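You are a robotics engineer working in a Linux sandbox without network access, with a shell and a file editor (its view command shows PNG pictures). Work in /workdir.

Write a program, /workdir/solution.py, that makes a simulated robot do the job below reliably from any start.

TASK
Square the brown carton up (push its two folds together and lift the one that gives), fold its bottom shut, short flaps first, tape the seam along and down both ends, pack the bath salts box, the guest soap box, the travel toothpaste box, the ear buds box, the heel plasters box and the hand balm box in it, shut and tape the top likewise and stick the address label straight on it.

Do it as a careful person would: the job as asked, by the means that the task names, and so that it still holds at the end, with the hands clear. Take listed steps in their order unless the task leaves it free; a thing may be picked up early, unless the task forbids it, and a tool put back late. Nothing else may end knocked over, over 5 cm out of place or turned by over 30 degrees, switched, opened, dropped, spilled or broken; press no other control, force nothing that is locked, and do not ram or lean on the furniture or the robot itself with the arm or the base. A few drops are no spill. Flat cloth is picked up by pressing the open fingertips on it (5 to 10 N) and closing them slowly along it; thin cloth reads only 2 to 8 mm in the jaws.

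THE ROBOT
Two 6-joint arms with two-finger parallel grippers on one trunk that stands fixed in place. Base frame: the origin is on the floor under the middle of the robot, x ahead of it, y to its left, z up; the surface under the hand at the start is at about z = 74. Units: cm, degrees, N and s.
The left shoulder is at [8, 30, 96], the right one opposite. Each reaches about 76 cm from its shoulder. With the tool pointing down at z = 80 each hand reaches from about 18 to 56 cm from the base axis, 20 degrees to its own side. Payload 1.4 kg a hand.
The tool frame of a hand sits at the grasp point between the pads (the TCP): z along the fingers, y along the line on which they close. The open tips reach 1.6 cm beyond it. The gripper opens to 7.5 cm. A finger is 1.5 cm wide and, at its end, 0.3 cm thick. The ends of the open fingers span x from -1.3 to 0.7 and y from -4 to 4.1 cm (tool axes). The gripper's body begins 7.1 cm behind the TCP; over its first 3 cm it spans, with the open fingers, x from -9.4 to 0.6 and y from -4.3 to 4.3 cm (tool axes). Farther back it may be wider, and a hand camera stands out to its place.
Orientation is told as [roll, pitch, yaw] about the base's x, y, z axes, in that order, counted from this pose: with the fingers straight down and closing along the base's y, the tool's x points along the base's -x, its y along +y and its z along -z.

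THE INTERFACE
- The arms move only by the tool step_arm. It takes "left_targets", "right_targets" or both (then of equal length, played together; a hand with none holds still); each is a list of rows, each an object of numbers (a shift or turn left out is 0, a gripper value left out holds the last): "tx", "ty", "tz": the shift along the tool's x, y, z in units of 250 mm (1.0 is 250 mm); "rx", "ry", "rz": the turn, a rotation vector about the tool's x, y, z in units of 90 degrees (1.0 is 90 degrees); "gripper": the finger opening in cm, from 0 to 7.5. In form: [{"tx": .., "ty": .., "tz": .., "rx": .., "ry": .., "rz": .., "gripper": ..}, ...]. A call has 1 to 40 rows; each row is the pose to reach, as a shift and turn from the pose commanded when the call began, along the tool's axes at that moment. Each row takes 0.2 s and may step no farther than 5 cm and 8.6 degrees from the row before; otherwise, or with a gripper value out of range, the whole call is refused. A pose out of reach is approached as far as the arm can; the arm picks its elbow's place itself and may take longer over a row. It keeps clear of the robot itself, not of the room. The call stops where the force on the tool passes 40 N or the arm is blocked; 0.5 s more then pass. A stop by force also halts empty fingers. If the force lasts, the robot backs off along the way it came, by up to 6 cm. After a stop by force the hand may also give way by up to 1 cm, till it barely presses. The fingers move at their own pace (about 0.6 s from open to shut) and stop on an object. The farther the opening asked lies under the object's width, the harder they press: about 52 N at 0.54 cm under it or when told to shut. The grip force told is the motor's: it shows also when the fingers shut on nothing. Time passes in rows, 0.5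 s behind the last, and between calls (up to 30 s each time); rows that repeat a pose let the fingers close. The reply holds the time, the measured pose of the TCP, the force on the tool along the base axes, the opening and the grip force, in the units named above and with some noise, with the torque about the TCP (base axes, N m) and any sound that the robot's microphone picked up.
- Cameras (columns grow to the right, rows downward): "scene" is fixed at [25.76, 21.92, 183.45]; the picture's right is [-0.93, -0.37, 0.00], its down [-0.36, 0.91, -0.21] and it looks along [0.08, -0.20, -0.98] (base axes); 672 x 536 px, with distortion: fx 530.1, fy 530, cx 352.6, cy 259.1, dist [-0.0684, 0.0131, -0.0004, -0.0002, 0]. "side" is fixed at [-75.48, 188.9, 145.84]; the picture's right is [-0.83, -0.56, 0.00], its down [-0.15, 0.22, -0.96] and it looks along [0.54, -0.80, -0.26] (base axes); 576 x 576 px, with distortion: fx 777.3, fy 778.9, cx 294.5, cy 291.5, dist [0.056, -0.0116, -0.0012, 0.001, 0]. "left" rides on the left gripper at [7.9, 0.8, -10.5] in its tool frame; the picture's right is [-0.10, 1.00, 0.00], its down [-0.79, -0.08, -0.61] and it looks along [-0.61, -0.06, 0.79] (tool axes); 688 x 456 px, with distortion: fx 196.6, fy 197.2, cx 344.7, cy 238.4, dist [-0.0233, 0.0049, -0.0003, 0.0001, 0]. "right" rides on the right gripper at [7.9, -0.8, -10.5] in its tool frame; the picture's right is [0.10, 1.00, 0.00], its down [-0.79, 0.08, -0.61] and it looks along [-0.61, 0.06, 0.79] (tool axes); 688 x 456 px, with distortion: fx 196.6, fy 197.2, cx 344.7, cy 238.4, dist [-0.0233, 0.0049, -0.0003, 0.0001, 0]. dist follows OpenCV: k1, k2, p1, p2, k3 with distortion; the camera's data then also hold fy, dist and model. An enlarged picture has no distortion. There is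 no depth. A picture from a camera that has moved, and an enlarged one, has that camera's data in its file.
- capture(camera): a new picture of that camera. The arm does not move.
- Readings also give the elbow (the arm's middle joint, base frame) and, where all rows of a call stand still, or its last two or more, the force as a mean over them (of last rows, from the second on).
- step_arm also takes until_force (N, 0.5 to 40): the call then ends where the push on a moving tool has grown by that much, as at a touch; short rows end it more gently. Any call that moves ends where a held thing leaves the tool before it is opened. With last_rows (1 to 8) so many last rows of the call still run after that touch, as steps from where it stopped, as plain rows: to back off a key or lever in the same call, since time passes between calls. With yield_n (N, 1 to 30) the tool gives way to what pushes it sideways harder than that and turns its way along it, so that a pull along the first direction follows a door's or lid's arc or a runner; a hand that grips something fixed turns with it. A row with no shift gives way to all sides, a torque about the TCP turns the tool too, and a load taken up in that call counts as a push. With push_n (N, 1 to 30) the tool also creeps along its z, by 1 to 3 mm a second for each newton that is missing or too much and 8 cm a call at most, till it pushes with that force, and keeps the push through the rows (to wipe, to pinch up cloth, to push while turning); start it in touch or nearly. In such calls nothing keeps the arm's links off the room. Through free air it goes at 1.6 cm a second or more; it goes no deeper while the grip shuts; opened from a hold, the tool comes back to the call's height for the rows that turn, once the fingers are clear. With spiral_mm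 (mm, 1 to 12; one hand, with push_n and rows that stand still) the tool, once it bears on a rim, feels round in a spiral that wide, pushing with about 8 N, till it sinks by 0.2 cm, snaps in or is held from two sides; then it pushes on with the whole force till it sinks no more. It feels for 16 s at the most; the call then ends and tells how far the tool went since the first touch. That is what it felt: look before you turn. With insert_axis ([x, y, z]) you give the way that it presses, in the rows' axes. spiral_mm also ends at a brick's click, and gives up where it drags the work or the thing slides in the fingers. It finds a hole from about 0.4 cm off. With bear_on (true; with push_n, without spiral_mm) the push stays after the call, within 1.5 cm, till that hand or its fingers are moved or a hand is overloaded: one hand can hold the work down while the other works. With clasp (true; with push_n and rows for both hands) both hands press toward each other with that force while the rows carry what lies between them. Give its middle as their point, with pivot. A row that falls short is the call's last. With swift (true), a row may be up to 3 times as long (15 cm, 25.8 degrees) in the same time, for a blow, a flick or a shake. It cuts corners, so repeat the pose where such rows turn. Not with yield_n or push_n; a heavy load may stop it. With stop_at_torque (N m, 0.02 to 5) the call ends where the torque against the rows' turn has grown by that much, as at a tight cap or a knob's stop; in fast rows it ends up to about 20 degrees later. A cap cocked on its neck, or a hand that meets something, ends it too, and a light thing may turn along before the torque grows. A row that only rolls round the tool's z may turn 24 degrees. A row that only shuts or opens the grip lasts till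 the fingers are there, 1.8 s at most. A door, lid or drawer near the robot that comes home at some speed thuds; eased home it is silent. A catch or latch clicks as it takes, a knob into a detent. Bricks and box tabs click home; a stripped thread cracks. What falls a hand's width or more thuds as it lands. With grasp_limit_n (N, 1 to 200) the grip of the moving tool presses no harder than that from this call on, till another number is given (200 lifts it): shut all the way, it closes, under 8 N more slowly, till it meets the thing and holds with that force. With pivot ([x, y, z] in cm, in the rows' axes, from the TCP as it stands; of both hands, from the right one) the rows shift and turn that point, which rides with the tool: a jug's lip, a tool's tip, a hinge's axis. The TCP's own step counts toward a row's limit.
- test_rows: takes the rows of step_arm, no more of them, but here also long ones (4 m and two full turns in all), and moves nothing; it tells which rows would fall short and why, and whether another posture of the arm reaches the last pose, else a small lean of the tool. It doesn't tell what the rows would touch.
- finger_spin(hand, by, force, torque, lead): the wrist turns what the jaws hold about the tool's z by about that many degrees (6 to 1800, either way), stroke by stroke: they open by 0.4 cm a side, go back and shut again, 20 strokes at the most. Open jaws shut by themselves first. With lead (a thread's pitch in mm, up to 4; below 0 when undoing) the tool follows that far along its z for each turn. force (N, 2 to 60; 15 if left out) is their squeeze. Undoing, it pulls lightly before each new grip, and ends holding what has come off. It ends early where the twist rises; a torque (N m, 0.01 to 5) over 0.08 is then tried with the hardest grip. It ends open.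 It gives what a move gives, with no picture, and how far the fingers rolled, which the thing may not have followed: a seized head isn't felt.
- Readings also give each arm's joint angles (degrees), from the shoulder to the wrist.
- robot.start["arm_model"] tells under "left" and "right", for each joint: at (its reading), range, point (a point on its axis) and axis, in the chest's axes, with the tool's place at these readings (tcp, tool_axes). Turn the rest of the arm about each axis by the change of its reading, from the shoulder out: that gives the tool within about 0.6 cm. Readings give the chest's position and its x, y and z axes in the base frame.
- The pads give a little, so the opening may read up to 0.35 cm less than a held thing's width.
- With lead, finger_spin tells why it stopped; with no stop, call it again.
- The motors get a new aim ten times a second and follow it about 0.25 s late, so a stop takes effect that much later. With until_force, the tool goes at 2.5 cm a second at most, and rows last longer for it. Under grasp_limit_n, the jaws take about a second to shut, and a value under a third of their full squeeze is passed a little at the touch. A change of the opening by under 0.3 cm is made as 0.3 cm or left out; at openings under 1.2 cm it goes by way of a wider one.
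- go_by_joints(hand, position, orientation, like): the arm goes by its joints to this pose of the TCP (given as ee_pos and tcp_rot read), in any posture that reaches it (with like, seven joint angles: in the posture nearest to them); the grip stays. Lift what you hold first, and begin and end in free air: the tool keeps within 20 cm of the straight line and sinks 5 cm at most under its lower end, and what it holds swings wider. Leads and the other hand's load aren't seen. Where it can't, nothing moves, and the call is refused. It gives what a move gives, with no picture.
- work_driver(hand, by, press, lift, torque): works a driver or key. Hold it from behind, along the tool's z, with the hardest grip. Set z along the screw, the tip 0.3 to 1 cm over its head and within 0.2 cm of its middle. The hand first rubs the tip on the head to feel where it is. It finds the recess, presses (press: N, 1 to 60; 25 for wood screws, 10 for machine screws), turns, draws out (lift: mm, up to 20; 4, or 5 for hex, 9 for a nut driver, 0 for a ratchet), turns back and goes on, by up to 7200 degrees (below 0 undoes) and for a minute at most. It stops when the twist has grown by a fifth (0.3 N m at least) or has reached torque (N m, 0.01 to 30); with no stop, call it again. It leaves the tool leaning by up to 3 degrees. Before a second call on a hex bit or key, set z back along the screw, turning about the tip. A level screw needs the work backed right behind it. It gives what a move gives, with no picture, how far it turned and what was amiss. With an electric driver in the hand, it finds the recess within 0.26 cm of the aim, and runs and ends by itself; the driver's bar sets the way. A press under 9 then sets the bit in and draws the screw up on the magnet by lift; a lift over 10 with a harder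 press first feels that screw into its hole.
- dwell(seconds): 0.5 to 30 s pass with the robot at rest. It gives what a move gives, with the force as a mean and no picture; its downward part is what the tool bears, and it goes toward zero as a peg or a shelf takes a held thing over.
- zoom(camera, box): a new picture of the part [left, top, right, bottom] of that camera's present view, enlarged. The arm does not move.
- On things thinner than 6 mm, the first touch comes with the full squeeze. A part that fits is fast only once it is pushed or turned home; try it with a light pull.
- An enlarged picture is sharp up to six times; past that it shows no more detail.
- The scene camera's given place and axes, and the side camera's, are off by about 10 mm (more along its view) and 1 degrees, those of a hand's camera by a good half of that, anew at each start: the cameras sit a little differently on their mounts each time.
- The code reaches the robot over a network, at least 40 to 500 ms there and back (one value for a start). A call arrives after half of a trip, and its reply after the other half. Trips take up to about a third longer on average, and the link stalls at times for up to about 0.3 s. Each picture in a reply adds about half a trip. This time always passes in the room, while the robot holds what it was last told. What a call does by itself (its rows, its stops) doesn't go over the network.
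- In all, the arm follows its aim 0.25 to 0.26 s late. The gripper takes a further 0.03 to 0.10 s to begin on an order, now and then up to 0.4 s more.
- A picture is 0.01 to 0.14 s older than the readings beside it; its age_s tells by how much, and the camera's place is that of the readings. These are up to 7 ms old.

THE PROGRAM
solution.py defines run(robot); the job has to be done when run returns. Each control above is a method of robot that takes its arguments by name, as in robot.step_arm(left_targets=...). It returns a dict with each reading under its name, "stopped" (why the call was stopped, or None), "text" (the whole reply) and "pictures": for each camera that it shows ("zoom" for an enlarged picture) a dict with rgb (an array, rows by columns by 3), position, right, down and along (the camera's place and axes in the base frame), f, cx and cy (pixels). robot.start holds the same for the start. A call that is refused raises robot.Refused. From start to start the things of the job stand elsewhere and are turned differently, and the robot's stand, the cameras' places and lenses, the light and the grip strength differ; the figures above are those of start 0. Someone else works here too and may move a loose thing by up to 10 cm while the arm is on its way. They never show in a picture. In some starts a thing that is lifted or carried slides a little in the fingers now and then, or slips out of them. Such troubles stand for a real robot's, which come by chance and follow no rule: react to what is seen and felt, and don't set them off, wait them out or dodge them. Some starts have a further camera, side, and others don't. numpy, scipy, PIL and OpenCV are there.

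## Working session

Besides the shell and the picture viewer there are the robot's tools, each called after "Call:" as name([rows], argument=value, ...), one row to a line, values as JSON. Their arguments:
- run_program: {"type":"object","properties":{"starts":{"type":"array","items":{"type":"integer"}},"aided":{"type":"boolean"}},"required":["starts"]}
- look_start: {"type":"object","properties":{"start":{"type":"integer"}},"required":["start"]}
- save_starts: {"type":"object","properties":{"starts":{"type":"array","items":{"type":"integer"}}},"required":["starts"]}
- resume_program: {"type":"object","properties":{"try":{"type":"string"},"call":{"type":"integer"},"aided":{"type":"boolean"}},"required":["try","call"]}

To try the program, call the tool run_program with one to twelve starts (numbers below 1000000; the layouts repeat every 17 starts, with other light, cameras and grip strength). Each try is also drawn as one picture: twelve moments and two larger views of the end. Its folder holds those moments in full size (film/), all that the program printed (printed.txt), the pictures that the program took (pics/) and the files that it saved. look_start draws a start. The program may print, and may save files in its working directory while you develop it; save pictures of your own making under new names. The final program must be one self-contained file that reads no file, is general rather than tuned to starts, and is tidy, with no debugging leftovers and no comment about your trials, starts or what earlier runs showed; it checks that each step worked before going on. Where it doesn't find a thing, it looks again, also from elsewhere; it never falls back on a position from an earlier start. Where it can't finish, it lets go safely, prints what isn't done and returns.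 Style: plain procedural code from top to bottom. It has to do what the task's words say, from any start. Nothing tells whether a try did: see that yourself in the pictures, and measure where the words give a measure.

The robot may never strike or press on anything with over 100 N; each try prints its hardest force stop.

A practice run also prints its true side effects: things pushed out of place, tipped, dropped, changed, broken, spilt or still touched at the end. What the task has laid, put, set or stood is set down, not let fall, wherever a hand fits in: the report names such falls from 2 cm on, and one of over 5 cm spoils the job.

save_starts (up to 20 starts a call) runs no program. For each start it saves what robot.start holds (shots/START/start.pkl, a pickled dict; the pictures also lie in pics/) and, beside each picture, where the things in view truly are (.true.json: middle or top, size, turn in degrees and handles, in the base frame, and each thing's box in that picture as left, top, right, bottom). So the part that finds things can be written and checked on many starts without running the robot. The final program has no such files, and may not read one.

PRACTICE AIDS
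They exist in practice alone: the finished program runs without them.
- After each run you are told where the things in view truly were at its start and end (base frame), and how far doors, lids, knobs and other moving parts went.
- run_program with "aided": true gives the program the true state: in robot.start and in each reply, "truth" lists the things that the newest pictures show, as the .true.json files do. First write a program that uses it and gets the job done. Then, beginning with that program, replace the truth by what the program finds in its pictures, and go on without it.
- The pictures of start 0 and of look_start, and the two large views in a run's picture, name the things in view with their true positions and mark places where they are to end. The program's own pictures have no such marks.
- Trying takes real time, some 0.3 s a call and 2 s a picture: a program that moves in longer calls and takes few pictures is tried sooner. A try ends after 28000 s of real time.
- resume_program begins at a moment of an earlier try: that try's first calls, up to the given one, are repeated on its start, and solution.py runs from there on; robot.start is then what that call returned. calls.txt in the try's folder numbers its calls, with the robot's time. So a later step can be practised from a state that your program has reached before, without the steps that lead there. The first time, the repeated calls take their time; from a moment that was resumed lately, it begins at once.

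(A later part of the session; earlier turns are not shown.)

```bash
cd /workdir; sed -n 175,299p src/fold.py; awk '$1>=850 && $1<=890' runs/133_start141/log.txt | cut -c1-200; grep -h "break long" runs/13[23]_*/log.txt | cut -c1-190
```

```text
        face = faces[hand]
        paths[hand], margins[hand] = smoothest(hand, [
            touches(hand, *flap_spot(face, end, angle, 5.0 + (angle < 60)), flap_blocks(face, end, max(angle, 40)), blocks, rival)
            for angle, rival in zip(OVERBEND, rivals)])
        rivals = [body_balls(hand, pose, hand_balls(0, 1.0)) for pose in paths[hand]]
    return paths, min(margins.values())


def overbend_short_flaps(end):
    """Press both short flaps in so far and so long that they spring back to about level."""
    faces = faces_for_hands(SHORT_FACES)
    paths, least = plan_overbend(end)
    dbg("overbend", least.round(1), *[desc(h, paths[h][k]) for h in HANDS for k in (0, -1)])
    fingers(left=0, right=0)
    for hand in HANDS:
        go(hand, paths[hand][0])
    move(**{hand: [with_tip(pose, -min(3, angle / 30) * flap_spot(faces[hand], end, angle)[1])
                   for pose, angle in zip(paths[hand], OVERBEND)] for hand in HANDS}, step=1.0)
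    rest(20)
    dbg(fl("held"))
    move(**{hand: paths[hand][::-1] for hand in HANDS}, step=1.5)
    note_flaps(SHORT_FACES, end, 90.0)


def side_touches(spot, normal, touched, blocks, rival):
    """The right hand touches a long side with both fingers, side by side, so that the carton cannot swivel."""
    R = aim(heading_of(seam_direction()) - 90, np.arange(30, 80, 5), np.zeros(10))
    return touches("right", spot, normal, touched, blocks, rival, R, SPREAD)


def plan_long_breaks(end):
    """The left hand's pinch and poses for the far flap, the right one's for the near flap and wall, and the least margin."""
    faces = faces_for_hands(LONG_FACES)
    far, near = faces["left"], faces["right"]
    stop, out = flap_spot(near, end, 0, -0.8)
    pinch, far_path, least = plan_fork("left", far, end, ghost(stop, 3 * out))
    rival = body_balls("left", pinch, hand_balls(0))
    _, near_path, also = plan_fork("right", near, end, rival, (-16, -24, -32), (-16, -24, -32))
    blocks = room("walls", *folded_with(near, end))
    backing, third = smoothest("right", [side_touches(stop + d * out, out, room(), blocks, rival) for d in (2.5, 0)])
    return pinch, far_path, near_path, backing, min(least, also, third)


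def break_long_flaps(end):
    """Fold each long flap down and hold it till its crease gives; they spring back about half way."""
    faces = faces_for_hands(LONG_FACES)
    pinch, far_path, near_path, backing, least = plan_long_breaks(end)
    dbg("break long", least.round(1), desc("left", pinch), desc("left", far_path[-1]), desc("right", near_path[0]), desc("right", near_path[-1]), desc("right", backing[1]))
    fingers(left=5, right=FORK)
    go("left", shifted(pinch, OVER_FLAP - INTO_PINCH))
    go("right", shifted(near_path[0], OVER_FLAP + outward(faces["right"])))
    stayed("carton")
    move([pinch], [shifted(near_path[0], outward(faces["right"]))], step=1.0)
    fingers(5, left=0)
    pinched("left")
    fork_flap("right", faces["right"], end, near_path, pinch)
    move([pinch], [with_tip(near_path[-1], -8 * Z)])
    rest(15)
    move(right=near_path[:0:-1], step=1.5)
    dbg(fl("back"))
    note_flaps([faces["right"]], end, 53.0)
    fingers(right=SPREAD)
    go("right", backing[0])
    move(right=backing[1:], step=0.8)
    fork_flap("left", faces["left"], end, far_path[:5], backing[1])
    move([far_path[3], far_path[2], shifted(far_path[2], 4 * Z)], backing[::-1], step=1.5)
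    note_flaps([faces["left"]], end, 37.0)


def pinches(depth, alongs=(0.0,)):
    """Ways to pinch a flap, in its own frame: anywhere along it, slanted within its plane and either way round."""
    along, slant, flip = grid(alongs, range(-60, 61, 6), (1, -1))
    c, s = cos_sin(slant)
    return vec(along, FLAP - depth, 0), tool(vec(s, -c, 0), vec(0, 0, flip))


def carry_by_short_flaps(end, target):
    """Pinch both short flaps, set the carton down at a pose and pull it square."""
    faces = faces_for_hands(SHORT_FACES)
    start, grips, paths = S.pose["carton"], pinches(1.3), {}

    def flap_at(hand, t):
        return compose(between(start, target, t), flap_frame(faces[hand], end, 0, S.shear + t * (91 - S.shear)))

    for hand in HANDS:
        own = [one for name, blocks in carton_parts(S.flaps).items() if name != (faces[hand], end) for one in blocks]
        first, last = (compose(flap_at(hand, t), grips) for t in (0, 1))
        margins = np.minimum.reduce([margin(hand, first, hand_balls(5), room((faces[hand], end))),
                                     margin(hand, last, hand_balls(3), room(*CARTON_PARTS) + blocks_at(target, own)),
                                     slack(hand, shifted(first, OVER_FLAP - INTO_PINCH)) / 6])
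        k = np.argmax(np.minimum(margins, 2.5) - abs(grips[1][:, 0, 2]))
        paths[hand] = [shifted(compose(flap_at(hand, t), pick(grips, k)), 0.5 * Z * (0 < t < 1)) for t in np.linspace(0, 1, 7)]
        dbg('carry', hand, margins[k])
    fingers(left=5, right=5)
    for hand in HANDS:
        go(hand, shifted(paths[hand][0], OVER_FLAP - INTO_PINCH))
    stayed("carton")
    move(**{hand: paths[hand][:1] for hand in HANDS}, step=1.0)
    fingers(5, left=0, right=0)
    pinched(*HANDS)
    move(**paths, step=1.0, hold=2)
    fingers(left=4, right=4)
    lift(OVER_FLAP - INTO_PINCH, *HANDS)
    note_carton(target, 90.0)


def angles_of(pair, end):
    return np.array([S.flaps.get((face, end), 0.0) for face in pair])


def look_at_flaps(pair, end):
    stand_by(*HANDS)
    track(*[(face, end) for face in pair])
    return angles_of(pair, end)


def fold_short_flaps(end):
    if angles_of(SHORT_FACES, end).min() < 25:
        break_short_flaps(end)
        look_at_flaps(SHORT_FACES, end)
    for _ in range(2):
        overbend_short_flaps(end)
        if look_at_flaps(SHORT_FACES, end).min() > 72:
            break
    require(angles_of(SHORT_FACES, end).min() > 55, "the short flaps do not stay down")
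856 TRACK true [ 42.9 -14.7  79.2] hd -67 up [-0. -0.  1.] th 87 bt=-1 rb=90 rt=87 | prior (-0.1,-0.0,-0.0) hd 0.1 sh 0  | seen (-0.1,-0.0,-0.0) hd 0.1 sh 0  0.91
856 first_good 1 1.7
856 slide left 9.3 (hd -67 lean 48 q [19. 24. 20.]) (hd -26 lean 48 q [ 6. -4. -7.])
862 TRACK true [ 43.  -14.7  79.2] hd -67 up [-0. -0.  1.] th 87 bt=-1 fb=90 lb=90 lt=89 rt=87 | prior (-0.1,-0.0,-0.0) hd 0.1 sh 0  | seen (-0.1,-0.0,-0.0) hd -0.0 sh 0  0.92
865 carried th=87.4 bt=-1 fb=90 ft=-1 lb=90 lt=89 rt=87 [51.3, -1.9, 79.2] -29.0 90
872 TRACK true [47.9 -8.7 79.2] hd -29 up [-0. -0.  1.] th 87 bb=90 bt=-1 lt=89 rt=87 | prior (2.1,1.7,0.0) hd 2.9 sh 0  | seen (-0.1,-0.0,0.0) hd -0.3 sh 0  0.87
872 slide left 11.4 (hd -29 lean 48 q [ 6. -4. -6.]) (hd -26 lean 48 q [ 6. -4. -7.])
878 TRACK true [47.9 -8.7 79.2] hd -29 up [-0.  0.  1.] th 87 bt=-1 fb=90 ft=-1 lb=90 lt=89 rt=87 | prior (-0.1,-0.0,-0.0) hd -0.3 sh 0  | seen (-0.1,-0.0,-0.0) hd -0.2 sh 0  0.88
881 carried th=87.4 bt=-1 fb=90 lb=90 lt=89 rt=87 [51.9, -1.8, 79.3] -30.0 90
888 TRACK true [48.4 -8.7 79.2] hd -30 up [-0. -0.  1.] th 87 bb=90 bt=-1 lt=89 rt=87 | prior (1.6,1.7,0.0) hd 3.7 sh 0  | seen (-0.1,0.0,0.0) hd -0.0 sh 0  0.88
888 slide left 11.4 (hd -30 lean 48 q [ 6. -3. -5.]) (hd -26 lean 48 q [ 6. -4. -7.])
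322 break long 2.3 (hd -27 lean 54 q [11. -7. -6.]) (hd -27 lean 54 q [  5. -14. -11.]) (hd 15 lean 33 q [46.  1. 51.]) (hd 15 lean 33 q [38.  4. 56.]) (hd 63 lean 60 q [  6. -48. -37.])
761 break long 2.5 (hd -28 lean 42 q [20. -5. -6.]) (hd -28 lean 42 q [ 15. -11. -13.]) (hd 62 lean 24 q [ 57. -19.  42.]) (hd 62 lean 24 q [ 50. -18.  47.]) (hd 62 lean 60 q [-10. -48. -37.
313 break long 2.3 (hd -27 lean 54 q [16. -6. -2.]) (hd -27 lean 54 q [ 10. -13.  -8.]) (hd 16 lean 33 q [39.  3. 51.]) (hd 16 lean 33 q [29.  6. 56.]) (hd 63 lean 60 q [ -2. -46. -38.])
748 break long 2.3 (hd -28 lean 42 q [26. -4. -3.]) (hd -28 lean 42 q [21. -9. -9.]) (hd 62 lean 16 q [ 56. -12.  42.]) (hd 62 lean 16 q [ 49. -11.  48.]) (hd 62 lean 60 q [-20. -46. -38.])
285 break long 2.1 (hd -26 lean 60 q [  2. -12.  -8.]) (hd -26 lean 60 q [ -2. -19. -13.]) (hd 26 lean 20 q [61. -7. 41.]) (hd 26 lean 20 q [51. -5. 47.]) (hd 64 lean 70 q [ -1. -65. -45.])
742 break long 2.3 (hd -33 lean 48 q [10. -4. -5.]) (hd -33 lean 48 q [  6. -10. -11.]) (hd 95 lean 20 q [ 71. -21.  37.]) (hd 95 lean 20 q [ 63. -21.  43.]) (hd 57 lean 60 q [-13. -51. -41.
307 break long 2.2 (hd -27 lean 54 q [11. -6. -6.]) (hd -27 lean 54 q [  5. -13. -11.]) (hd 16 lean 33 q [39.  1. 53.]) (hd 16 lean 33 q [29.  4. 58.]) (hd 63 lean 60 q [ -1. -48. -37.])
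797 break long 2.3 (hd -28 lean 42 q [20. -5. -6.]) (hd -28 lean 42 q [ 15. -10. -13.]) (hd 62 lean 16 q [ 56. -13.  44.]) (hd 62 lean 16 q [ 49. -12.  49.]) (hd 62 lean 60 q [-18. -48. -37.
835 break long 2.3 (hd -29 lean 42 q [20. -4. -6.]) (hd -29 lean 42 q [ 15. -10. -12.]) (hd 61 lean 16 q [ 56. -13.  44.]) (hd 61 lean 16 q [ 49. -12.  50.]) (hd 61 lean 60 q [-19. -48. -36.
948 break long 1.7 (hd -28 lean 30 q [46. -3. -7.]) (hd -63 lean 38 q [ 30.  18. -19.]) (hd 100 lean 30 q [ 69. -31.  33.]) (hd 100 lean 30 q [ 62. -31.  40.]) (hd 62 lean 50 q [ -4. -39. -3
1092 break long 2.0 (hd -28 lean 60 q [-16.  -7.  -5.]) (hd -53 lean 63 q [-27.  18. -38.]) (hd 62 lean 16 q [ 56. -13.  44.]) (hd 62 lean 16 q [ 49. -12.  50.]) (hd 62 lean 50 q [ -3. -39. 
342 break long 2.3 (hd -26 lean 54 q [13. -6. -5.]) (hd -26 lean 54 q [  7. -13. -11.]) (hd 16 lean 33 q [39.  0. 52.]) (hd 16 lean 33 q [30.  3. 57.]) (hd 64 lean 60 q [  1. -49. -37.])
864 break long 2.3 (hd -27 lean 42 q [21. -5. -7.]) (hd -27 lean 42 q [ 17. -10. -13.]) (hd 63 lean 16 q [ 58. -14.  43.]) (hd 63 lean 16 q [ 51. -13.  48.]) (hd 63 lean 60 q [-16. -50. -39.
288 break long 2.2 (hd -27 lean 54 q [11. -6. -9.]) (hd -27 lean 54 q [  5. -13. -15.]) (hd 15 lean 33 q [42.  1. 44.]) (hd 15 lean 33 q [33.  4. 49.]) (hd 63 lean 60 q [  2. -47. -45.])
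781 break long 2.3 (hd -30 lean 42 q [20. -3. -9.]) (hd -30 lean 42 q [ 14.  -9. -16.]) (hd 60 lean 16 q [ 59. -13.  37.]) (hd 60 lean 16 q [ 52. -12.  42.]) (hd 60 lean 60 q [-18. -47. -44.
303 break long 2.2 (hd -26 lean 54 q [13. -8. -5.]) (hd -26 lean 54 q [  8. -15. -10.]) (hd 16 lean 33 q [42.  1. 49.]) (hd 16 lean 33 q [33.  4. 54.]) (hd 64 lean 60 q [  3. -48. -40.])
772 break long 2.3 (hd -27 lean 42 q [22. -7. -6.]) (hd -27 lean 42 q [ 18. -12. -12.]) (hd 63 lean 16 q [ 61. -13.  39.]) (hd 63 lean 16 q [ 55. -12.  45.]) (hd 63 lean 60 q [-13. -49. -42.
355 break long 2.2 (hd -26 lean 54 q [12. -7. -3.]) (hd -26 lean 54 q [  7. -14.  -8.]) (hd 16 lean 33 q [40.  2. 54.]) (hd 16 lean 33 q [30.  5. 58.]) (hd 64 lean 60 q [  0. -47. -35.])
810 break long 2.3 (hd -28 lean 42 q [21. -5. -3.]) (hd -28 lean 42 q [ 16. -11. -10.]) (hd 62 lean 16 q [ 57. -12.  45.]) (hd 62 lean 16 q [ 51. -11.  50.]) (hd 62 lean 60 q [-18. -47. -36.
308 break long 2.3 (hd -27 lean 54 q [11. -5. -5.]) (hd -27 lean 54 q [  5. -13. -10.]) (hd 15 lean 33 q [39.  2. 53.]) (hd 15 lean 33 q [29.  5. 58.]) (hd 63 lean 60 q [ -2. -47. -36.])
346 break long 2.3 (hd -27 lean 54 q [11. -7. -6.]) (hd -27 lean 54 q [  5. -14. -12.]) (hd 16 lean 33 q [46.  1. 51.]) (hd 16 lean 33 q [38.  4. 56.]) (hd 63 lean 60 q [  7. -48. -37.])
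801 break long 2.5 (hd -28 lean 42 q [20. -6. -8.]) (hd -28 lean 42 q [ 15. -11. -14.]) (hd 62 lean 24 q [ 58. -20.  41.]) (hd 62 lean 24 q [ 50. -18.  47.]) (hd 62 lean 60 q [ -9. -48. -38.
338 break long 2.3 (hd -27 lean 54 q [12. -4. -5.]) (hd -27 lean 54 q [  6. -11. -10.]) (hd 15 lean 33 q [44.  2. 51.]) (hd 15 lean 33 q [35.  5. 55.]) (hd 63 lean 60 q [  4. -47. -38.])
873 break long 2.3 (hd -29 lean 42 q [20. -2. -5.]) (hd -29 lean 42 q [ 15.  -7. -12.]) (hd 61 lean 16 q [ 62. -12.  43.]) (hd 61 lean 16 q [ 57. -11.  48.]) (hd 61 lean 60 q [-14. -47. -38.
311 break long 2.1 (hd -27 lean 48 q [16. -7. -7.]) (hd -27 lean 48 q [ 10. -14. -13.]) (hd 16 lean 33 q [42.  3. 55.]) (hd 16 lean 33 q [33.  6. 60.]) (hd 63 lean 60 q [  2. -46. -34.])
792 break long 2.3 (hd -28 lean 36 q [23. -5. -7.]) (hd -28 lean 36 q [ 19. -10. -15.]) (hd 83 lean 17 q [ 66. -16.  43.]) (hd 83 lean 17 q [ 60. -16.  48.]) (hd 62 lean 60 q [-16. -47. -35.
333 break long 2.3 (hd -27 lean 54 q [11. -7. -6.]) (hd -27 lean 54 q [  6. -14. -12.]) (hd 16 lean 33 q [47.  1. 50.]) (hd 16 lean 33 q [38.  4. 55.]) (hd 63 lean 60 q [  8. -48. -38.])
835 break long 2.5 (hd -29 lean 42 q [20. -5. -7.]) (hd -29 lean 42 q [ 15. -11. -13.]) (hd 61 lean 24 q [ 57. -19.  42.]) (hd 61 lean 24 q [ 49. -18.  47.]) (hd 61 lean 60 q [-11. -47. -37.
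339 break long 2.3 (hd -26 lean 54 q [12. -4. -6.]) (hd -26 lean 54 q [  6. -11. -11.]) (hd 16 lean 33 q [44.  1. 50.]) (hd 16 lean 33 q [35.  4. 55.]) (hd 64 lean 60 q [  5. -48. -38.])
904 break long 2.3 (hd -30 lean 42 q [21. -2. -5.]) (hd -30 lean 42 q [ 15.  -7. -12.]) (hd 60 lean 16 q [ 61. -12.  43.]) (hd 60 lean 16 q [ 55. -11.  49.]) (hd 60 lean 60 q [-15. -47. -37.
980 break long 0.6 (hd -25 lean 24 q [55. -1. -9.]) (hd -88 lean 43 q [ 43.  39. -19.]) (hd 65 lean 24 q [ 54. -20.  40.]) (hd 65 lean 24 q [ 46. -18.  46.]) (hd 65 lean 30 q [ 30. -23. -45.
1026 break long 0.6 (hd -26 lean 24 q [56. -1. -8.]) (hd -89 lean 43 q [ 44.  39. -18.]) (hd 78 lean 25 q [ 60. -23.  38.]) (hd 78 lean 25 q [ 52. -22.  44.]) (hd 64 lean 30 q [ 29. -23. -44
1127 break long 0.8 (hd -28 lean 30 q [44. -2. -8.]) (hd -92 lean 43 q [ 46.  39. -18.]) (hd 89 lean 27 q [ 66. -27.  35.]) (hd 89 lean 27 q [ 58. -27.  41.]) (hd 62 lean 30 q [ 27. -22. -43
1225 break long 0.8 (hd -28 lean 30 q [44. -2. -7.]) (hd -91 lean 43 q [ 47.  39. -17.]) (hd 89 lean 27 q [ 66. -27.  35.]) (hd 89 lean 27 q [ 59. -27.  41.]) (hd 62 lean 30 q [ 27. -22. -43
315 break long 2.3 (hd -26 lean 54 q [13. -6. -7.]) (hd -26 lean 54 q [  7. -13. -13.]) (hd 16 lean 33 q [41.  0. 52.]) (hd 16 lean 33 q [32.  3. 57.]) (hd 64 lean 60 q [  2. -49. -36.])
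855 break long 2.3 (hd -28 lean 42 q [22. -5. -8.]) (hd -28 lean 42 q [ 18. -10. -14.]) (hd 62 lean 16 q [ 59. -14.  44.]) (hd 62 lean 16 q [ 52. -13.  49.]) (hd 62 lean 60 q [-15. -49. -37.
358 break long 2.2 (hd -27 lean 54 q [16. -2. -7.]) (hd -27 lean 54 q [ 10.  -9. -12.]) (hd 16 lean 33 q [39.  0. 50.]) (hd 16 lean 33 q [29.  3. 55.]) (hd 63 lean 60 q [  0. -49. -39.])
785 break long 2.3 (hd -29 lean 42 q [25. -0. -7.]) (hd -29 lean 42 q [ 20.  -6. -13.]) (hd 61 lean 16 q [ 56. -14.  42.]) (hd 61 lean 16 q [ 49. -13.  47.]) (hd 61 lean 60 q [-19. -49. -39.
359 break long 2.3 (hd -26 lean 54 q [16. -6. -4.]) (hd -26 lean 54 q [ 10. -13. -10.]) (hd 16 lean 33 q [39.  3. 51.]) (hd 16 lean 33 q [30.  6. 55.]) (hd 64 lean 60 q [ -1. -47. -38.])
842 break long 2.3 (hd -27 lean 48 q [13. -6. -5.]) (hd -27 lean 48 q [  8. -12. -11.]) (hd 42 lean 17 q [50. -8. 43.]) (hd 42 lean 17 q [43. -6. 49.]) (hd 63 lean 60 q [-17. -48. -40.])
326 break long 2.3 (hd -26 lean 54 q [14. -3. -2.]) (hd -26 lean 54 q [  8. -10.  -8.]) (hd 16 lean 33 q [42.  0. 52.]) (hd 16 lean 33 q [33.  3. 57.]) (hd 64 lean 60 q [  5. -49. -37.])
867 break long 2.3 (hd -29 lean 42 q [22. -1. -2.]) (hd -29 lean 42 q [17. -7. -9.]) (hd 61 lean 16 q [ 60. -13.  44.]) (hd 61 lean 16 q [ 54. -12.  49.]) (hd 61 lean 60 q [-14. -49. -37.])
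310 break long 2.1 (hd -26 lean 48 q [16. -8. -8.]) (hd -26 lean 48 q [ 11. -14. -15.]) (hd 16 lean 33 q [42.  2. 55.]) (hd 16 lean 33 q [33.  5. 60.]) (hd 64 lean 60 q [  3. -47. -34.])
768 break long 2.3 (hd -28 lean 36 q [23. -5. -9.]) (hd -28 lean 36 q [ 19. -10. -16.]) (hd 83 lean 17 q [ 67. -16.  44.]) (hd 83 lean 17 q [ 60. -16.  49.]) (hd 62 lean 60 q [-15. -47. -35.
320 break long 2.3 (hd -26 lean 54 q [14. -5. -8.]) (hd -26 lean 54 q [  8. -12. -13.]) (hd 16 lean 33 q [38.  2. 49.]) (hd 16 lean 33 q [29.  5. 54.]) (hd 64 lean 60 q [ -1. -47. -40.])
824 break long 2.3 (hd -28 lean 42 q [22. -4. -8.]) (hd -28 lean 42 q [ 18.  -9. -15.]) (hd 62 lean 16 q [ 55. -12.  41.]) (hd 62 lean 16 q [ 49. -11.  46.]) (hd 62 lean 60 q [-19. -47. -40.
315 break long 2.1 (hd -26 lean 60 q [ 4. -7. -2.]) (hd -26 lean 60 q [ -1. -14.  -7.]) (hd 9 lean 38 q [33.  9. 51.]) (hd 9 lean 38 q [24. 12. 56.]) (hd 64 lean 60 q [ -1. -46. -39.])
772 break long 2.3 (hd -27 lean 48 q [13. -6. -3.]) (hd -27 lean 48 q [  9. -12.  -9.]) (hd 42 lean 17 q [49. -7. 43.]) (hd 42 lean 17 q [43. -6. 48.]) (hd 63 lean 60 q [-18. -47. -40.])
287 break long 2.0 (hd -26 lean 60 q [  2. -12.  -8.]) (hd -26 lean 60 q [ -1. -19. -13.]) (hd 26 lean 20 q [61. -7. 42.]) (hd 26 lean 20 q [52. -5. 48.]) (hd 64 lean 70 q [ -1. -65. -44.])
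731 break long 2.3 (hd -33 lean 48 q [11. -4. -5.]) (hd -33 lean 48 q [  6. -10. -11.]) (hd 95 lean 20 q [ 70. -21.  37.]) (hd 95 lean 20 q [ 63. -22.  43.]) (hd 57 lean 60 q [-13. -52. -41.
307 break long 2.3 (hd -27 lean 54 q [11. -6. -6.]) (hd -27 lean 54 q [  5. -13. -11.]) (hd 16 lean 33 q [39.  1. 53.]) (hd 16 lean 33 q [30.  4. 57.]) (hd 63 lean 60 q [  0. -48. -37.])
789 break long 2.3 (hd -28 lean 42 q [20. -4. -6.]) (hd -28 lean 42 q [ 15. -10. -13.]) (hd 62 lean 16 q [ 56. -13.  44.]) (hd 62 lean 16 q [ 49. -12.  49.]) (hd 62 lean 60 q [-18. -48. -37.
353 break long 2.3 (hd -27 lean 54 q [13. -5. -4.]) (hd -27 lean 54 q [  6. -12. -10.]) (hd 16 lean 33 q [40.  1. 53.]) (hd 16 lean 33 q [30.  4. 58.]) (hd 63 lean 60 q [ -0. -48. -36.])
884 break long 2.3 (hd -30 lean 42 q [21. -3. -4.]) (hd -30 lean 42 q [ 16.  -9. -10.]) (hd 60 lean 16 q [ 56. -13.  46.]) (hd 60 lean 16 q [ 49. -12.  51.]) (hd 60 lean 60 q [-20. -47. -35.
```

```bash
cd /workdir; sed -n 1,104p src/turn.py; sed -n 925,957p runs/133_start141/calls.txt | cut -c1-160
```

```text
# ---------------------------------------------------------------- moving and turning the carton

def carton_blocks(*without):
    return [one for name, blocks in carton_parts(S.flaps, S.shear).items() if name not in without for one in blocks]


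def carton_margin(poses):
    """How far the carton keeps from all else at these poses."""
    points = point_of(invert(S.pose["carton"]), edge_points("carton")[::3])
    balls = np.c_[points, np.zeros(len(points))]
    return min(clearance(moved(balls, pose), room(*CARTON_PARTS)[1:]) for pose in poses)


def tumble(start, angle, place, heading):
    """The carton's poses as it is turned about its long axis, just over the table, while it goes to a place and heading."""
    spin = wrap(heading - heading_of(start[1][:, 0]), 180)
    return [shifted(on_table((start[0] + t * (place - start[0]), turn(Z, t * spin) @ start[1] @ turn(X, t * angle)), carton_blocks()),
                    0.2 * (0 < t < 1) * Z) for t in np.linspace(0, 1, 7)]


def flap_grips(face, end, alongs=(-4, 0, 4)):
    return compose(flap_frame(face, end, S.flaps.get((face, end), 0.0), S.shear), pinches(1.5, alongs))


def best_grip(hand, face, end, poses):
    """The margin and the pose, in the carton's frame, of the pinch of a flap that leaves most room through all these poses."""
    grips = flap_grips(face, end)
    margins = [margin(hand, compose(pose, grips), hand_balls(4.0), room(*CARTON_PARTS)) for pose in poses]
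    rest_of_it = blocks_at(S.pose["carton"], carton_blocks((face, end)))
    margins.append(2 * clearance(moved(hand_balls(4.0, -0.5), compose(poses[0], grips)), rest_of_it))
    margins += [slack(hand, backed_off(compose(pose, grips))) / 6 for pose in (poses[0], poses[-1])]
    least = np.minimum.reduce(margins)
    k = np.argmax(np.minimum(least, 2.5) + 0.05 * np.mean(margins, 0))
    return least[k], pick(grips, k)


def reach_in(hand, pose, opening, back=4.5):
    """Bring the open fingers round a flap, after a last look at the carton."""
    fingers(**{hand: opening})
    go(hand, backed_off(pose, back))
    pose = compose(stayed("carton"), pose)
    move(**{hand: [pose]}, step=1.0)
    return pose


def pinched(*hands):
    require(all(0.1 < gap(hand) < 0.6 for hand in hands), "the fingers missed the flap")


def carry(hand, grip, poses):
    """Lead the pinched carton through its poses."""
    pinched(hand)
    move(**{hand: [compose(pose, grip) for pose in poses]}, step=1.2, swing=4.0, hold=2)
    dbg(fl('carried'))
    note_carton(poses[-1])


def leave_flap(hand):
    fingers(**{hand: 3.0})
    move(**{hand: [backed_off(aimed(hand))]}, step=1.5)


def plan_raise(end, place, heading):
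    """The margin, the grip and the poses with which the left hand stands the lying carton up with this end on top.

    Where the hand cannot lie level it meets the upper flap askew, which bends a little."""
    start, face = S.pose["carton"], max(LONG_FACES, key=lambda face: outward(face)[2])
    way = np.sign((start[1] @ turn(X, 90.0))[2, 2]) * ENDS[end]
    poses, plans = tumble(start, 90 * way, place, heading), []
    line = point_of(compose(start, flap_frame(face, end, 0, S.shear)), (FLAP - 1.5) * Y)
    for tilt in (0, 20):
        askew = turn(start[1][:, 0], way * tilt)
        path = [(line + askew @ (start[0] - line), askew @ start[1])] + poses[1 + tilt // 15:]
        least, grip = best_grip("left", face, end, path)
        plans.append((min(least, carton_margin(poses), 2.0) - tilt / 40, grip, path))
    return max(plans, key=lambda plan: plan[0])


def raise_carton(end, spots):
    spot = first_good(spots, lambda spot: plan_raise(end, *spot)[0], 1.3)
    least, grip, poses = plan_raise(end, *spot)
    dbg('raise', spot, least, desc('left', compose(poses[0], grip)), desc('left', compose(poses[-1], grip)))
    pinch = reach_in("left", compose(poses[0], grip), 4.0)
    move([shifted(pinch, angle_between(poses[0][1], S.pose["carton"][1]) / 14 * Z)], grip={"left": 0}, step=0.5, hold=4)
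    carry("left", grip, poses[1:])
    leave_flap("left")


def plan_laying(place, heading):
    """The margin, the grip, the poses and the hand's way off with which the right hand lays the carton on its near
    wall: it pinches the far top flap by its end, past the short flap."""
    start, far = S.pose["carton"], faces_for_hands(LONG_FACES)["left"]
    poses = tumble(start, 90 if far == "back" else -90, place, heading)
    inward = -seam_direction()
    pinch = point_of(compose(start, flap_frame(far, "top", 0, S.shear)), 3.2 * Y) - 10.3 * inward, aim(heading_of(inward), 50, 180)
    grip = compose(invert(start), pinch)
    hands = [compose(pose, grip) for pose in poses]
    leaving = [shifted(hands[-1], up * Z - 6.5 * toward(heading)) for up in (0.6, 7)]
    least = min(margin("right", pose, hand_balls(3.0), room(*CARTON_PARTS)[k == 0:]) for k, pose in enumerate(hands + leaving))
    return min(least, carton_margin(poses)), grip, poses, leaving


925 2247.5 s step_arm
926 2249.7 s step_arm
927 2255.3 s step_arm
928 2256.9 s step_arm
929 2258.7 s step_arm
930 2259.8 s step_arm
931 2261.8 s step_arm
932 2263.0 s step_arm
933 2264.5 s step_arm
934 2265.8 s step_arm
935 2267.0 s step_arm
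936 2268.2 s step_arm
937 2269.8 s step_arm
938 2271.2 s step_arm
939 2272.4 s step_arm
940 2273.3 s step_arm
941 2277.2 s step_arm
942 2284.6 s step_arm
943 2286.6 s step_arm
944 2292.4 s step_arm
945 2294.9 s step_arm
946 2295.2 s zoom
947 2295.6 s zoom
948 2296.1 s zoom
949 2297.3 s capture
950 2297.8 s capture
951 2298.2 s capture
952 2301.4 s zoom
953 2301.9 s zoom
954 2302.4 s zoom
955 2306.2 s zoom
956 2306.6 s zoom
957 2307.1 s zoom
```

```bash
cd /workdir; for d in runs/133_* runs/132_*; do awk -v d=$d '/ back th/{n=$1; l=$0; f=1} f&&/TRACK/{match($0,/th .*\| prior/); t=substr($0,RSTART,RLENGTH-7); match($0,/prior [^|]*/); print substr(d,15), $1-n, substr(l,index(l,"th="),46), "->", t, substr($0,RSTART+6,RLENGTH-6); f=0}' $d/log.txt; done | cut -c1-170
```

```text
140 19 th=87.4 bb=1 fb=53 lb=91 rb=92 [46.5, -13.3, 8 -> th 87 fb=53 ft=2 lb=91 rb=92  (-0.0,0.3,-0.0) hd -0.3 sh -0  
140 19 th=87.6 bt=53 fb=90 lt=89 rt=89 [52.3, -1.0, 7 -> th 88 bb=90 bt=53 lt=89 rt=89  (0.1,-0.2,-0.0) hd -0.3 sh 0  
141 19 th=87.4 bb=1 fb=53 lb=92 rb=91 [46.0, -13.7, 8 -> th 87 fb=53 ft=2 lb=91 rb=91  (0.0,0.5,-0.0) hd 0.7 sh 0  
141 32 th=87.6 bt=53 fb=90 ft=1 lt=89 rt=89 [51.8, -2 -> th 88 bt=53 fb=90 ft=-1 lb=90 lt=89  (0.3,-19.3,-0.0) hd -20.6 sh 0 ft+38 
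141 25 th=87.6 bt=52 fb=90 ft=-2 lt=89 rt=89 [49.9, - -> th 88 bb=90 bt=52 lt=89 rt=89  (0.6,0.8,-0.0) hd 1.8 sh 0  
141 26 th=87.6 bt=32 fb=90 ft=-2 lt=89 rt=88 [49.6, - -> th 88 bb=90 bt=52 lt=89 rt=89  (1.6,4.7,-0.0) hd -4.9 sh 0  
141 23 th=87.5 bt=35 fb=90 ft=-2 lt=89 rt=88 [49.1, - -> th 88 bb=90 bt=52 lt=89 rt=89  (1.9,2.8,-0.0) hd -3.1 sh 0  
141 18 th=87.5 bt=36 fb=90 ft=-2 lt=89 rt=88 [49.4, - -> th 88 bb=90 bt=43 lt=89 rt=88  (0.3,0.1,-0.0) hd 1.2 sh -0 bt+10 
142 18 th=87.4 bb=1 fb=53 lb=91 rb=92 [46.4, -13.5, 8 -> th 87 bb=32 fb=53 ft=2 lb=91 rb=92  (0.2,0.6,-0.0) hd -0.2 sh -0 bb+4 
142 19 th=87.6 bt=53 fb=90 ft=1 lt=86 rt=89 [52.3, -1 -> th 88 bb=90 bt=53 lt=88 rt=88  (-0.0,-0.1,0.0) hd -0.2 sh -0 lt-10 
143 19 th=87.4 bb=1 fb=53 lb=93 rb=90 [46.6, -13.7, 8 -> th 87 bb=34 fb=53 ft=2 lb=93 rb=90  (-0.0,0.8,-0.0) hd 0.4 sh -1 bb+3 lb+4 rb+4 
143 19 th=87.6 bt=53 fb=90 lt=89 rt=89 [52.8, -1.6, 7 -> th 88 bb=90 bt=53 lt=89 rt=89  (-0.1,0.3,-0.0) hd 0.6 sh 0 rt-3 
144 18 th=87.4 fb=53 lb=89 rb=90 [46.1, -13.8, 86.6]  -> th 87 fb=53 ft=2 lb=89 rb=90  (0.3,0.7,-0.0) hd 0.1 sh 0 lb+4 rb+4 
144 19 th=87.6 bt=53 fb=90 lt=86 rt=89 [52.3, -1.6, 7 -> th 88 bb=90 bt=53 lt=88 rt=88  (0.2,-0.1,-0.0) hd -0.2 sh -0  
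145 18 th=87.4 fb=53 lb=91 rb=91 [46.2, -13.9, 86.6]  -> th 87 fb=53 ft=2 lb=91 rb=91  (-0.1,0.8,-0.0) hd 0.1 sh -0  
145 19 th=87.6 bt=53 fb=90 lt=86 rt=89 [52.1, -1.7, 7 -> th 88 bb=90 bt=53 lt=88 rt=89  (0.0,-0.0,-0.0) hd 0.3 sh -0 lt-10 
146 19 th=87.4 bt=2 fb=53 lb=92 rb=92 [44.6, -12.9, 8 -> th 87 fb=53 ft=2 lb=92 rb=92  (0.2,-0.0,-0.0) hd -0.4 sh 1 lb+4 rb+5 
146 20 th=87.6 bt=53 fb=90 lt=85 rt=89 [50.7, -0.7, 7 -> th 88 bb=90 bt=53 lt=88 rt=89  (0.0,-0.5,-0.0) hd -1.1 sh -2 lt-12 rt-7 
147 19 th=87.4 fb=53 lb=92 rb=91 [46.3, -13.9, 86.7]  -> th 87 fb=53 ft=2 lb=92 rb=91  (0.1,1.0,-0.0) hd 0.1 sh -0  
147 19 th=87.5 bt=53 fb=90 lt=85 rt=89 [52.6, -1.4, 7 -> th 88 bb=90 bt=53 lt=88 rt=88  (0.0,0.4,-0.0) hd -0.3 sh -0 lt-11 rt-3 
151 19 th=87.4 bb=1 fb=53 lb=90 rb=91 [46.4, -14.0, 8 -> th 87 fb=53 ft=2 lb=89 rb=91  (0.0,1.1,-0.0) hd -0.3 sh -0  
151 19 th=87.6 bt=53 fb=90 lt=85 rt=89 [52.5, -1.4, 7 -> th 88 bb=90 bt=53 lt=88 rt=88  (0.2,0.0,-0.0) hd -0.4 sh -0 lt-9 
152 19 th=87.4 bb=1 fb=53 lb=90 rb=91 [44.0, -19.6, 8 -> th 87 fb=53 ft=2 lb=90 rb=91  (-0.1,0.8,-0.0) hd 0.8 sh 0  
152 19 th=87.6 bt=53 fb=90 lt=85 rt=89 [51.0, -6.9, 7 -> th 88 bt=53 ft=34 lt=88 rt=88  (0.2,-0.1,-0.0) hd 0.1 sh -0 ft+3 lt-11 rt-4 
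154 19 th=87.4 bt=1 fb=53 lb=91 rb=91 [45.9, -13.6, 8 -> th 87 fb=53 ft=2 lb=91 rb=91  (0.2,0.6,-0.0) hd 0.7 sh 0 lb+3 rb+3 
154 20 th=87.5 bt=53 fb=90 lt=85 rt=89 [52.2, -1.2, 7 -> th 88 bb=90 bt=53 lt=88 rt=88  (0.1,-0.2,-0.0) hd -0.1 sh -0 lt-10 
155 19 th=87.4 bb=1 fb=53 lb=92 rb=91 [46.2, -13.1, 8 -> th 87 bb=31 fb=53 ft=2 lb=92 rb=91  (-0.1,0.5,-0.0) hd 0.6 sh -0 bb+6 
155 20 th=87.6 bt=53 fb=90 ft=1 lt=85 rt=89 [52.4, -1 -> th 88 bb=90 bt=53 lt=88 rt=89  (0.1,-0.2,-0.0) hd -0.3 sh -0 lt-10 rt-3 
106 19 th=87.4 bb=2 fb=53 lb=93 rb=92 [46.1, -13.0, 8 -> th 87 fb=53 ft=2 lb=93 rb=92  (0.2,0.5,-0.0) hd -0.5 sh -0  
106 19 th=87.6 bt=53 fb=90 lt=87 rt=89 [52.4, -0.9, 7 -> th 88 bb=90 bt=53 lt=88 rt=89  (0.1,-0.3,-0.0) hd 0.1 sh 0  
134 19 th=87.4 fb=53 lb=90 rb=90 [45.9, -13.6, 86.6]  -> th 87 fb=53 ft=2 lb=89 rb=90  (0.2,0.9,-0.0) hd 0.1 sh -0 lb+4 rb+3 
134 19 th=87.6 bt=53 fb=90 lt=86 rt=89 [52.4, -1.3, 7 -> th 88 bb=90 bt=53 lt=88 rt=88  (0.1,0.1,-0.0) hd 0.2 sh -0 lt-5 
135 19 th=87.4 fb=53 lb=90 rb=92 [43.8, -19.7, 86.6]  -> th 87 fb=53 ft=2 lb=90 rb=92  (0.0,0.6,-0.0) hd 0.1 sh -0  
135 19 th=87.6 bt=53 fb=90 lt=85 rt=89 [51.3, -6.6, 7 -> th 88 bt=53 ft=34 lt=88 rt=89  (-0.0,-0.3,-0.0) hd -0.4 sh -1 ft+3 lt-11 rt-4 
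137 19 th=87.4 fb=53 lb=94 rb=91 [45.9, -13.6, 86.6]  -> th 87 fb=53 ft=2 lb=94 rb=90  (0.2,0.4,-0.0) hd 0.8 sh -0  
137 29 th=87.6 bt=8 fb=90 ft=1 lt=72 rt=87 [53.7, 0.5 -> th 90 bb=90 bt=-37 lt=72 rt=87  (3.5,2.5,-0.0) hd -6.9 sh -3 bt+90 
137 63 th=90.5 bt=-37 fb=90 ft=-2 lt=72 rt=87 [51.4,  -> th 90 bt=-37 ft=-5 lt=72 rb=90 rt=87  (5.4,14.3,-0.0) hd 40.4 sh -0 bt+90 ft+42 
137 39 th=90.5 bt=-37 fb=90 ft=-3 lt=72 rt=87 [51.4,  -> th 90 bt=-37 ft=-5 lt=72 rb=90 rt=87  (6.7,13.4,-0.0) hd 40.4 sh 0 bt+90 ft+42 
138 19 th=87.4 bb=1 fb=53 lb=92 rb=91 [46.3, -13.5, 8 -> th 87 fb=53 ft=2 lb=92 rb=91  (0.2,0.5,-0.0) hd 0.4 sh -0 rb+3 
138 20 th=87.6 bt=53 fb=90 lt=85 rt=89 [52.5, -1.0, 7 -> th 88 bb=90 bt=53 lt=88 rt=88  (0.2,-0.5,-0.0) hd -0.6 sh -0 lt-10 
139 19 th=87.4 bb=1 fb=53 lb=92 rb=91 [46.3, -13.8, 8 -> th 87 fb=53 ft=2 lb=92 rb=91  (-0.1,0.9,-0.0) hd 0.1 sh -0  
139 20 th=87.6 bt=53 fb=90 lt=86 rt=89 [51.9, -2.1, 7 -> th 88 bb=90 bt=53 lt=88 rt=89  (0.2,0.5,-0.0) hd 0.1 sh -0 lt-10 
149 19 th=87.4 fb=53 lb=93 rb=91 [46.4, -13.6, 86.6]  -> th 87 bb=33 fb=53 ft=2 lb=93 rb=91  (0.1,0.9,-0.0) hd 0.9 sh -0 bb+4 
149 19 th=87.6 bt=53 fb=90 lt=85 rt=89 [52.4, -1.6, 7 -> th 88 bb=90 bt=53 ft=31 lt=88 rt=88  (0.2,-0.2,0.0) hd 0.2 sh -0 ft+6 lt-10 
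150 19 th=87.4 bb=1 fb=53 lb=92 rb=92 [46.1, -13.6, 8 -> th 87 fb=53 ft=2 lb=92 rb=92  (0.2,0.6,-0.0) hd 0.1 sh -0 lb+8 rb+8 
150 20 th=87.6 bt=53 fb=90 lt=85 rt=89 [52.3, -1.1, 7 -> th 88 bb=90 bt=53 lt=88 rt=88  (0.2,-0.3,0.0) hd -0.1 sh -0 lt-10 
205 19 th=87.4 bb=1 fb=53 lb=93 rb=91 [45.9, -13.2, 8 -> th 87 fb=53 ft=2 lb=93 rb=91  (0.0,0.4,-0.0) hd -0.3 sh 0  
208 19 th=87.4 fb=53 lb=89 rb=91 [46.1, -13.2, 86.6]  -> th 87 fb=53 ft=1 lb=89 rb=91  (-0.0,0.3,-0.0) hd 0.0 sh -0  
208 19 th=87.6 bt=53 fb=90 lt=89 rt=89 [52.4, -0.9, 7 -> th 88 bb=90 bt=53 lt=89 rt=89  (0.1,-0.2,0.0) hd -0.2 sh 0 rt-3 
209 18 th=87.4 bb=1 fb=53 lb=89 rb=90 [46.2, -13.6, 8 -> th 87 fb=53 ft=2 lb=89 rb=89  (-0.2,0.7,-0.0) hd 0.1 sh -0 lb-3 
209 19 th=87.6 bt=53 fb=90 lt=85 rt=89 [52.3, -1.3, 7 -> th 88 bb=90 bt=53 lt=88 rt=88  (0.2,-0.0,0.0) hd -0.3 sh -0 lt-10 
214 19 th=87.4 bb=1 fb=53 lb=92 rb=92 [44.5, -12.8, 8 -> th 87 fb=53 ft=2 lb=92 rb=92  (-0.2,0.3,-0.0) hd 0.1 sh 1 lb-4 
214 20 th=87.6 bt=53 fb=90 lt=85 rt=89 [51.0, -0.8, 7 -> th 88 bb=90 bt=53 lt=88 rt=89  (0.0,-0.3,-0.0) hd -1.0 sh -1 lt-13 rt-5 
```

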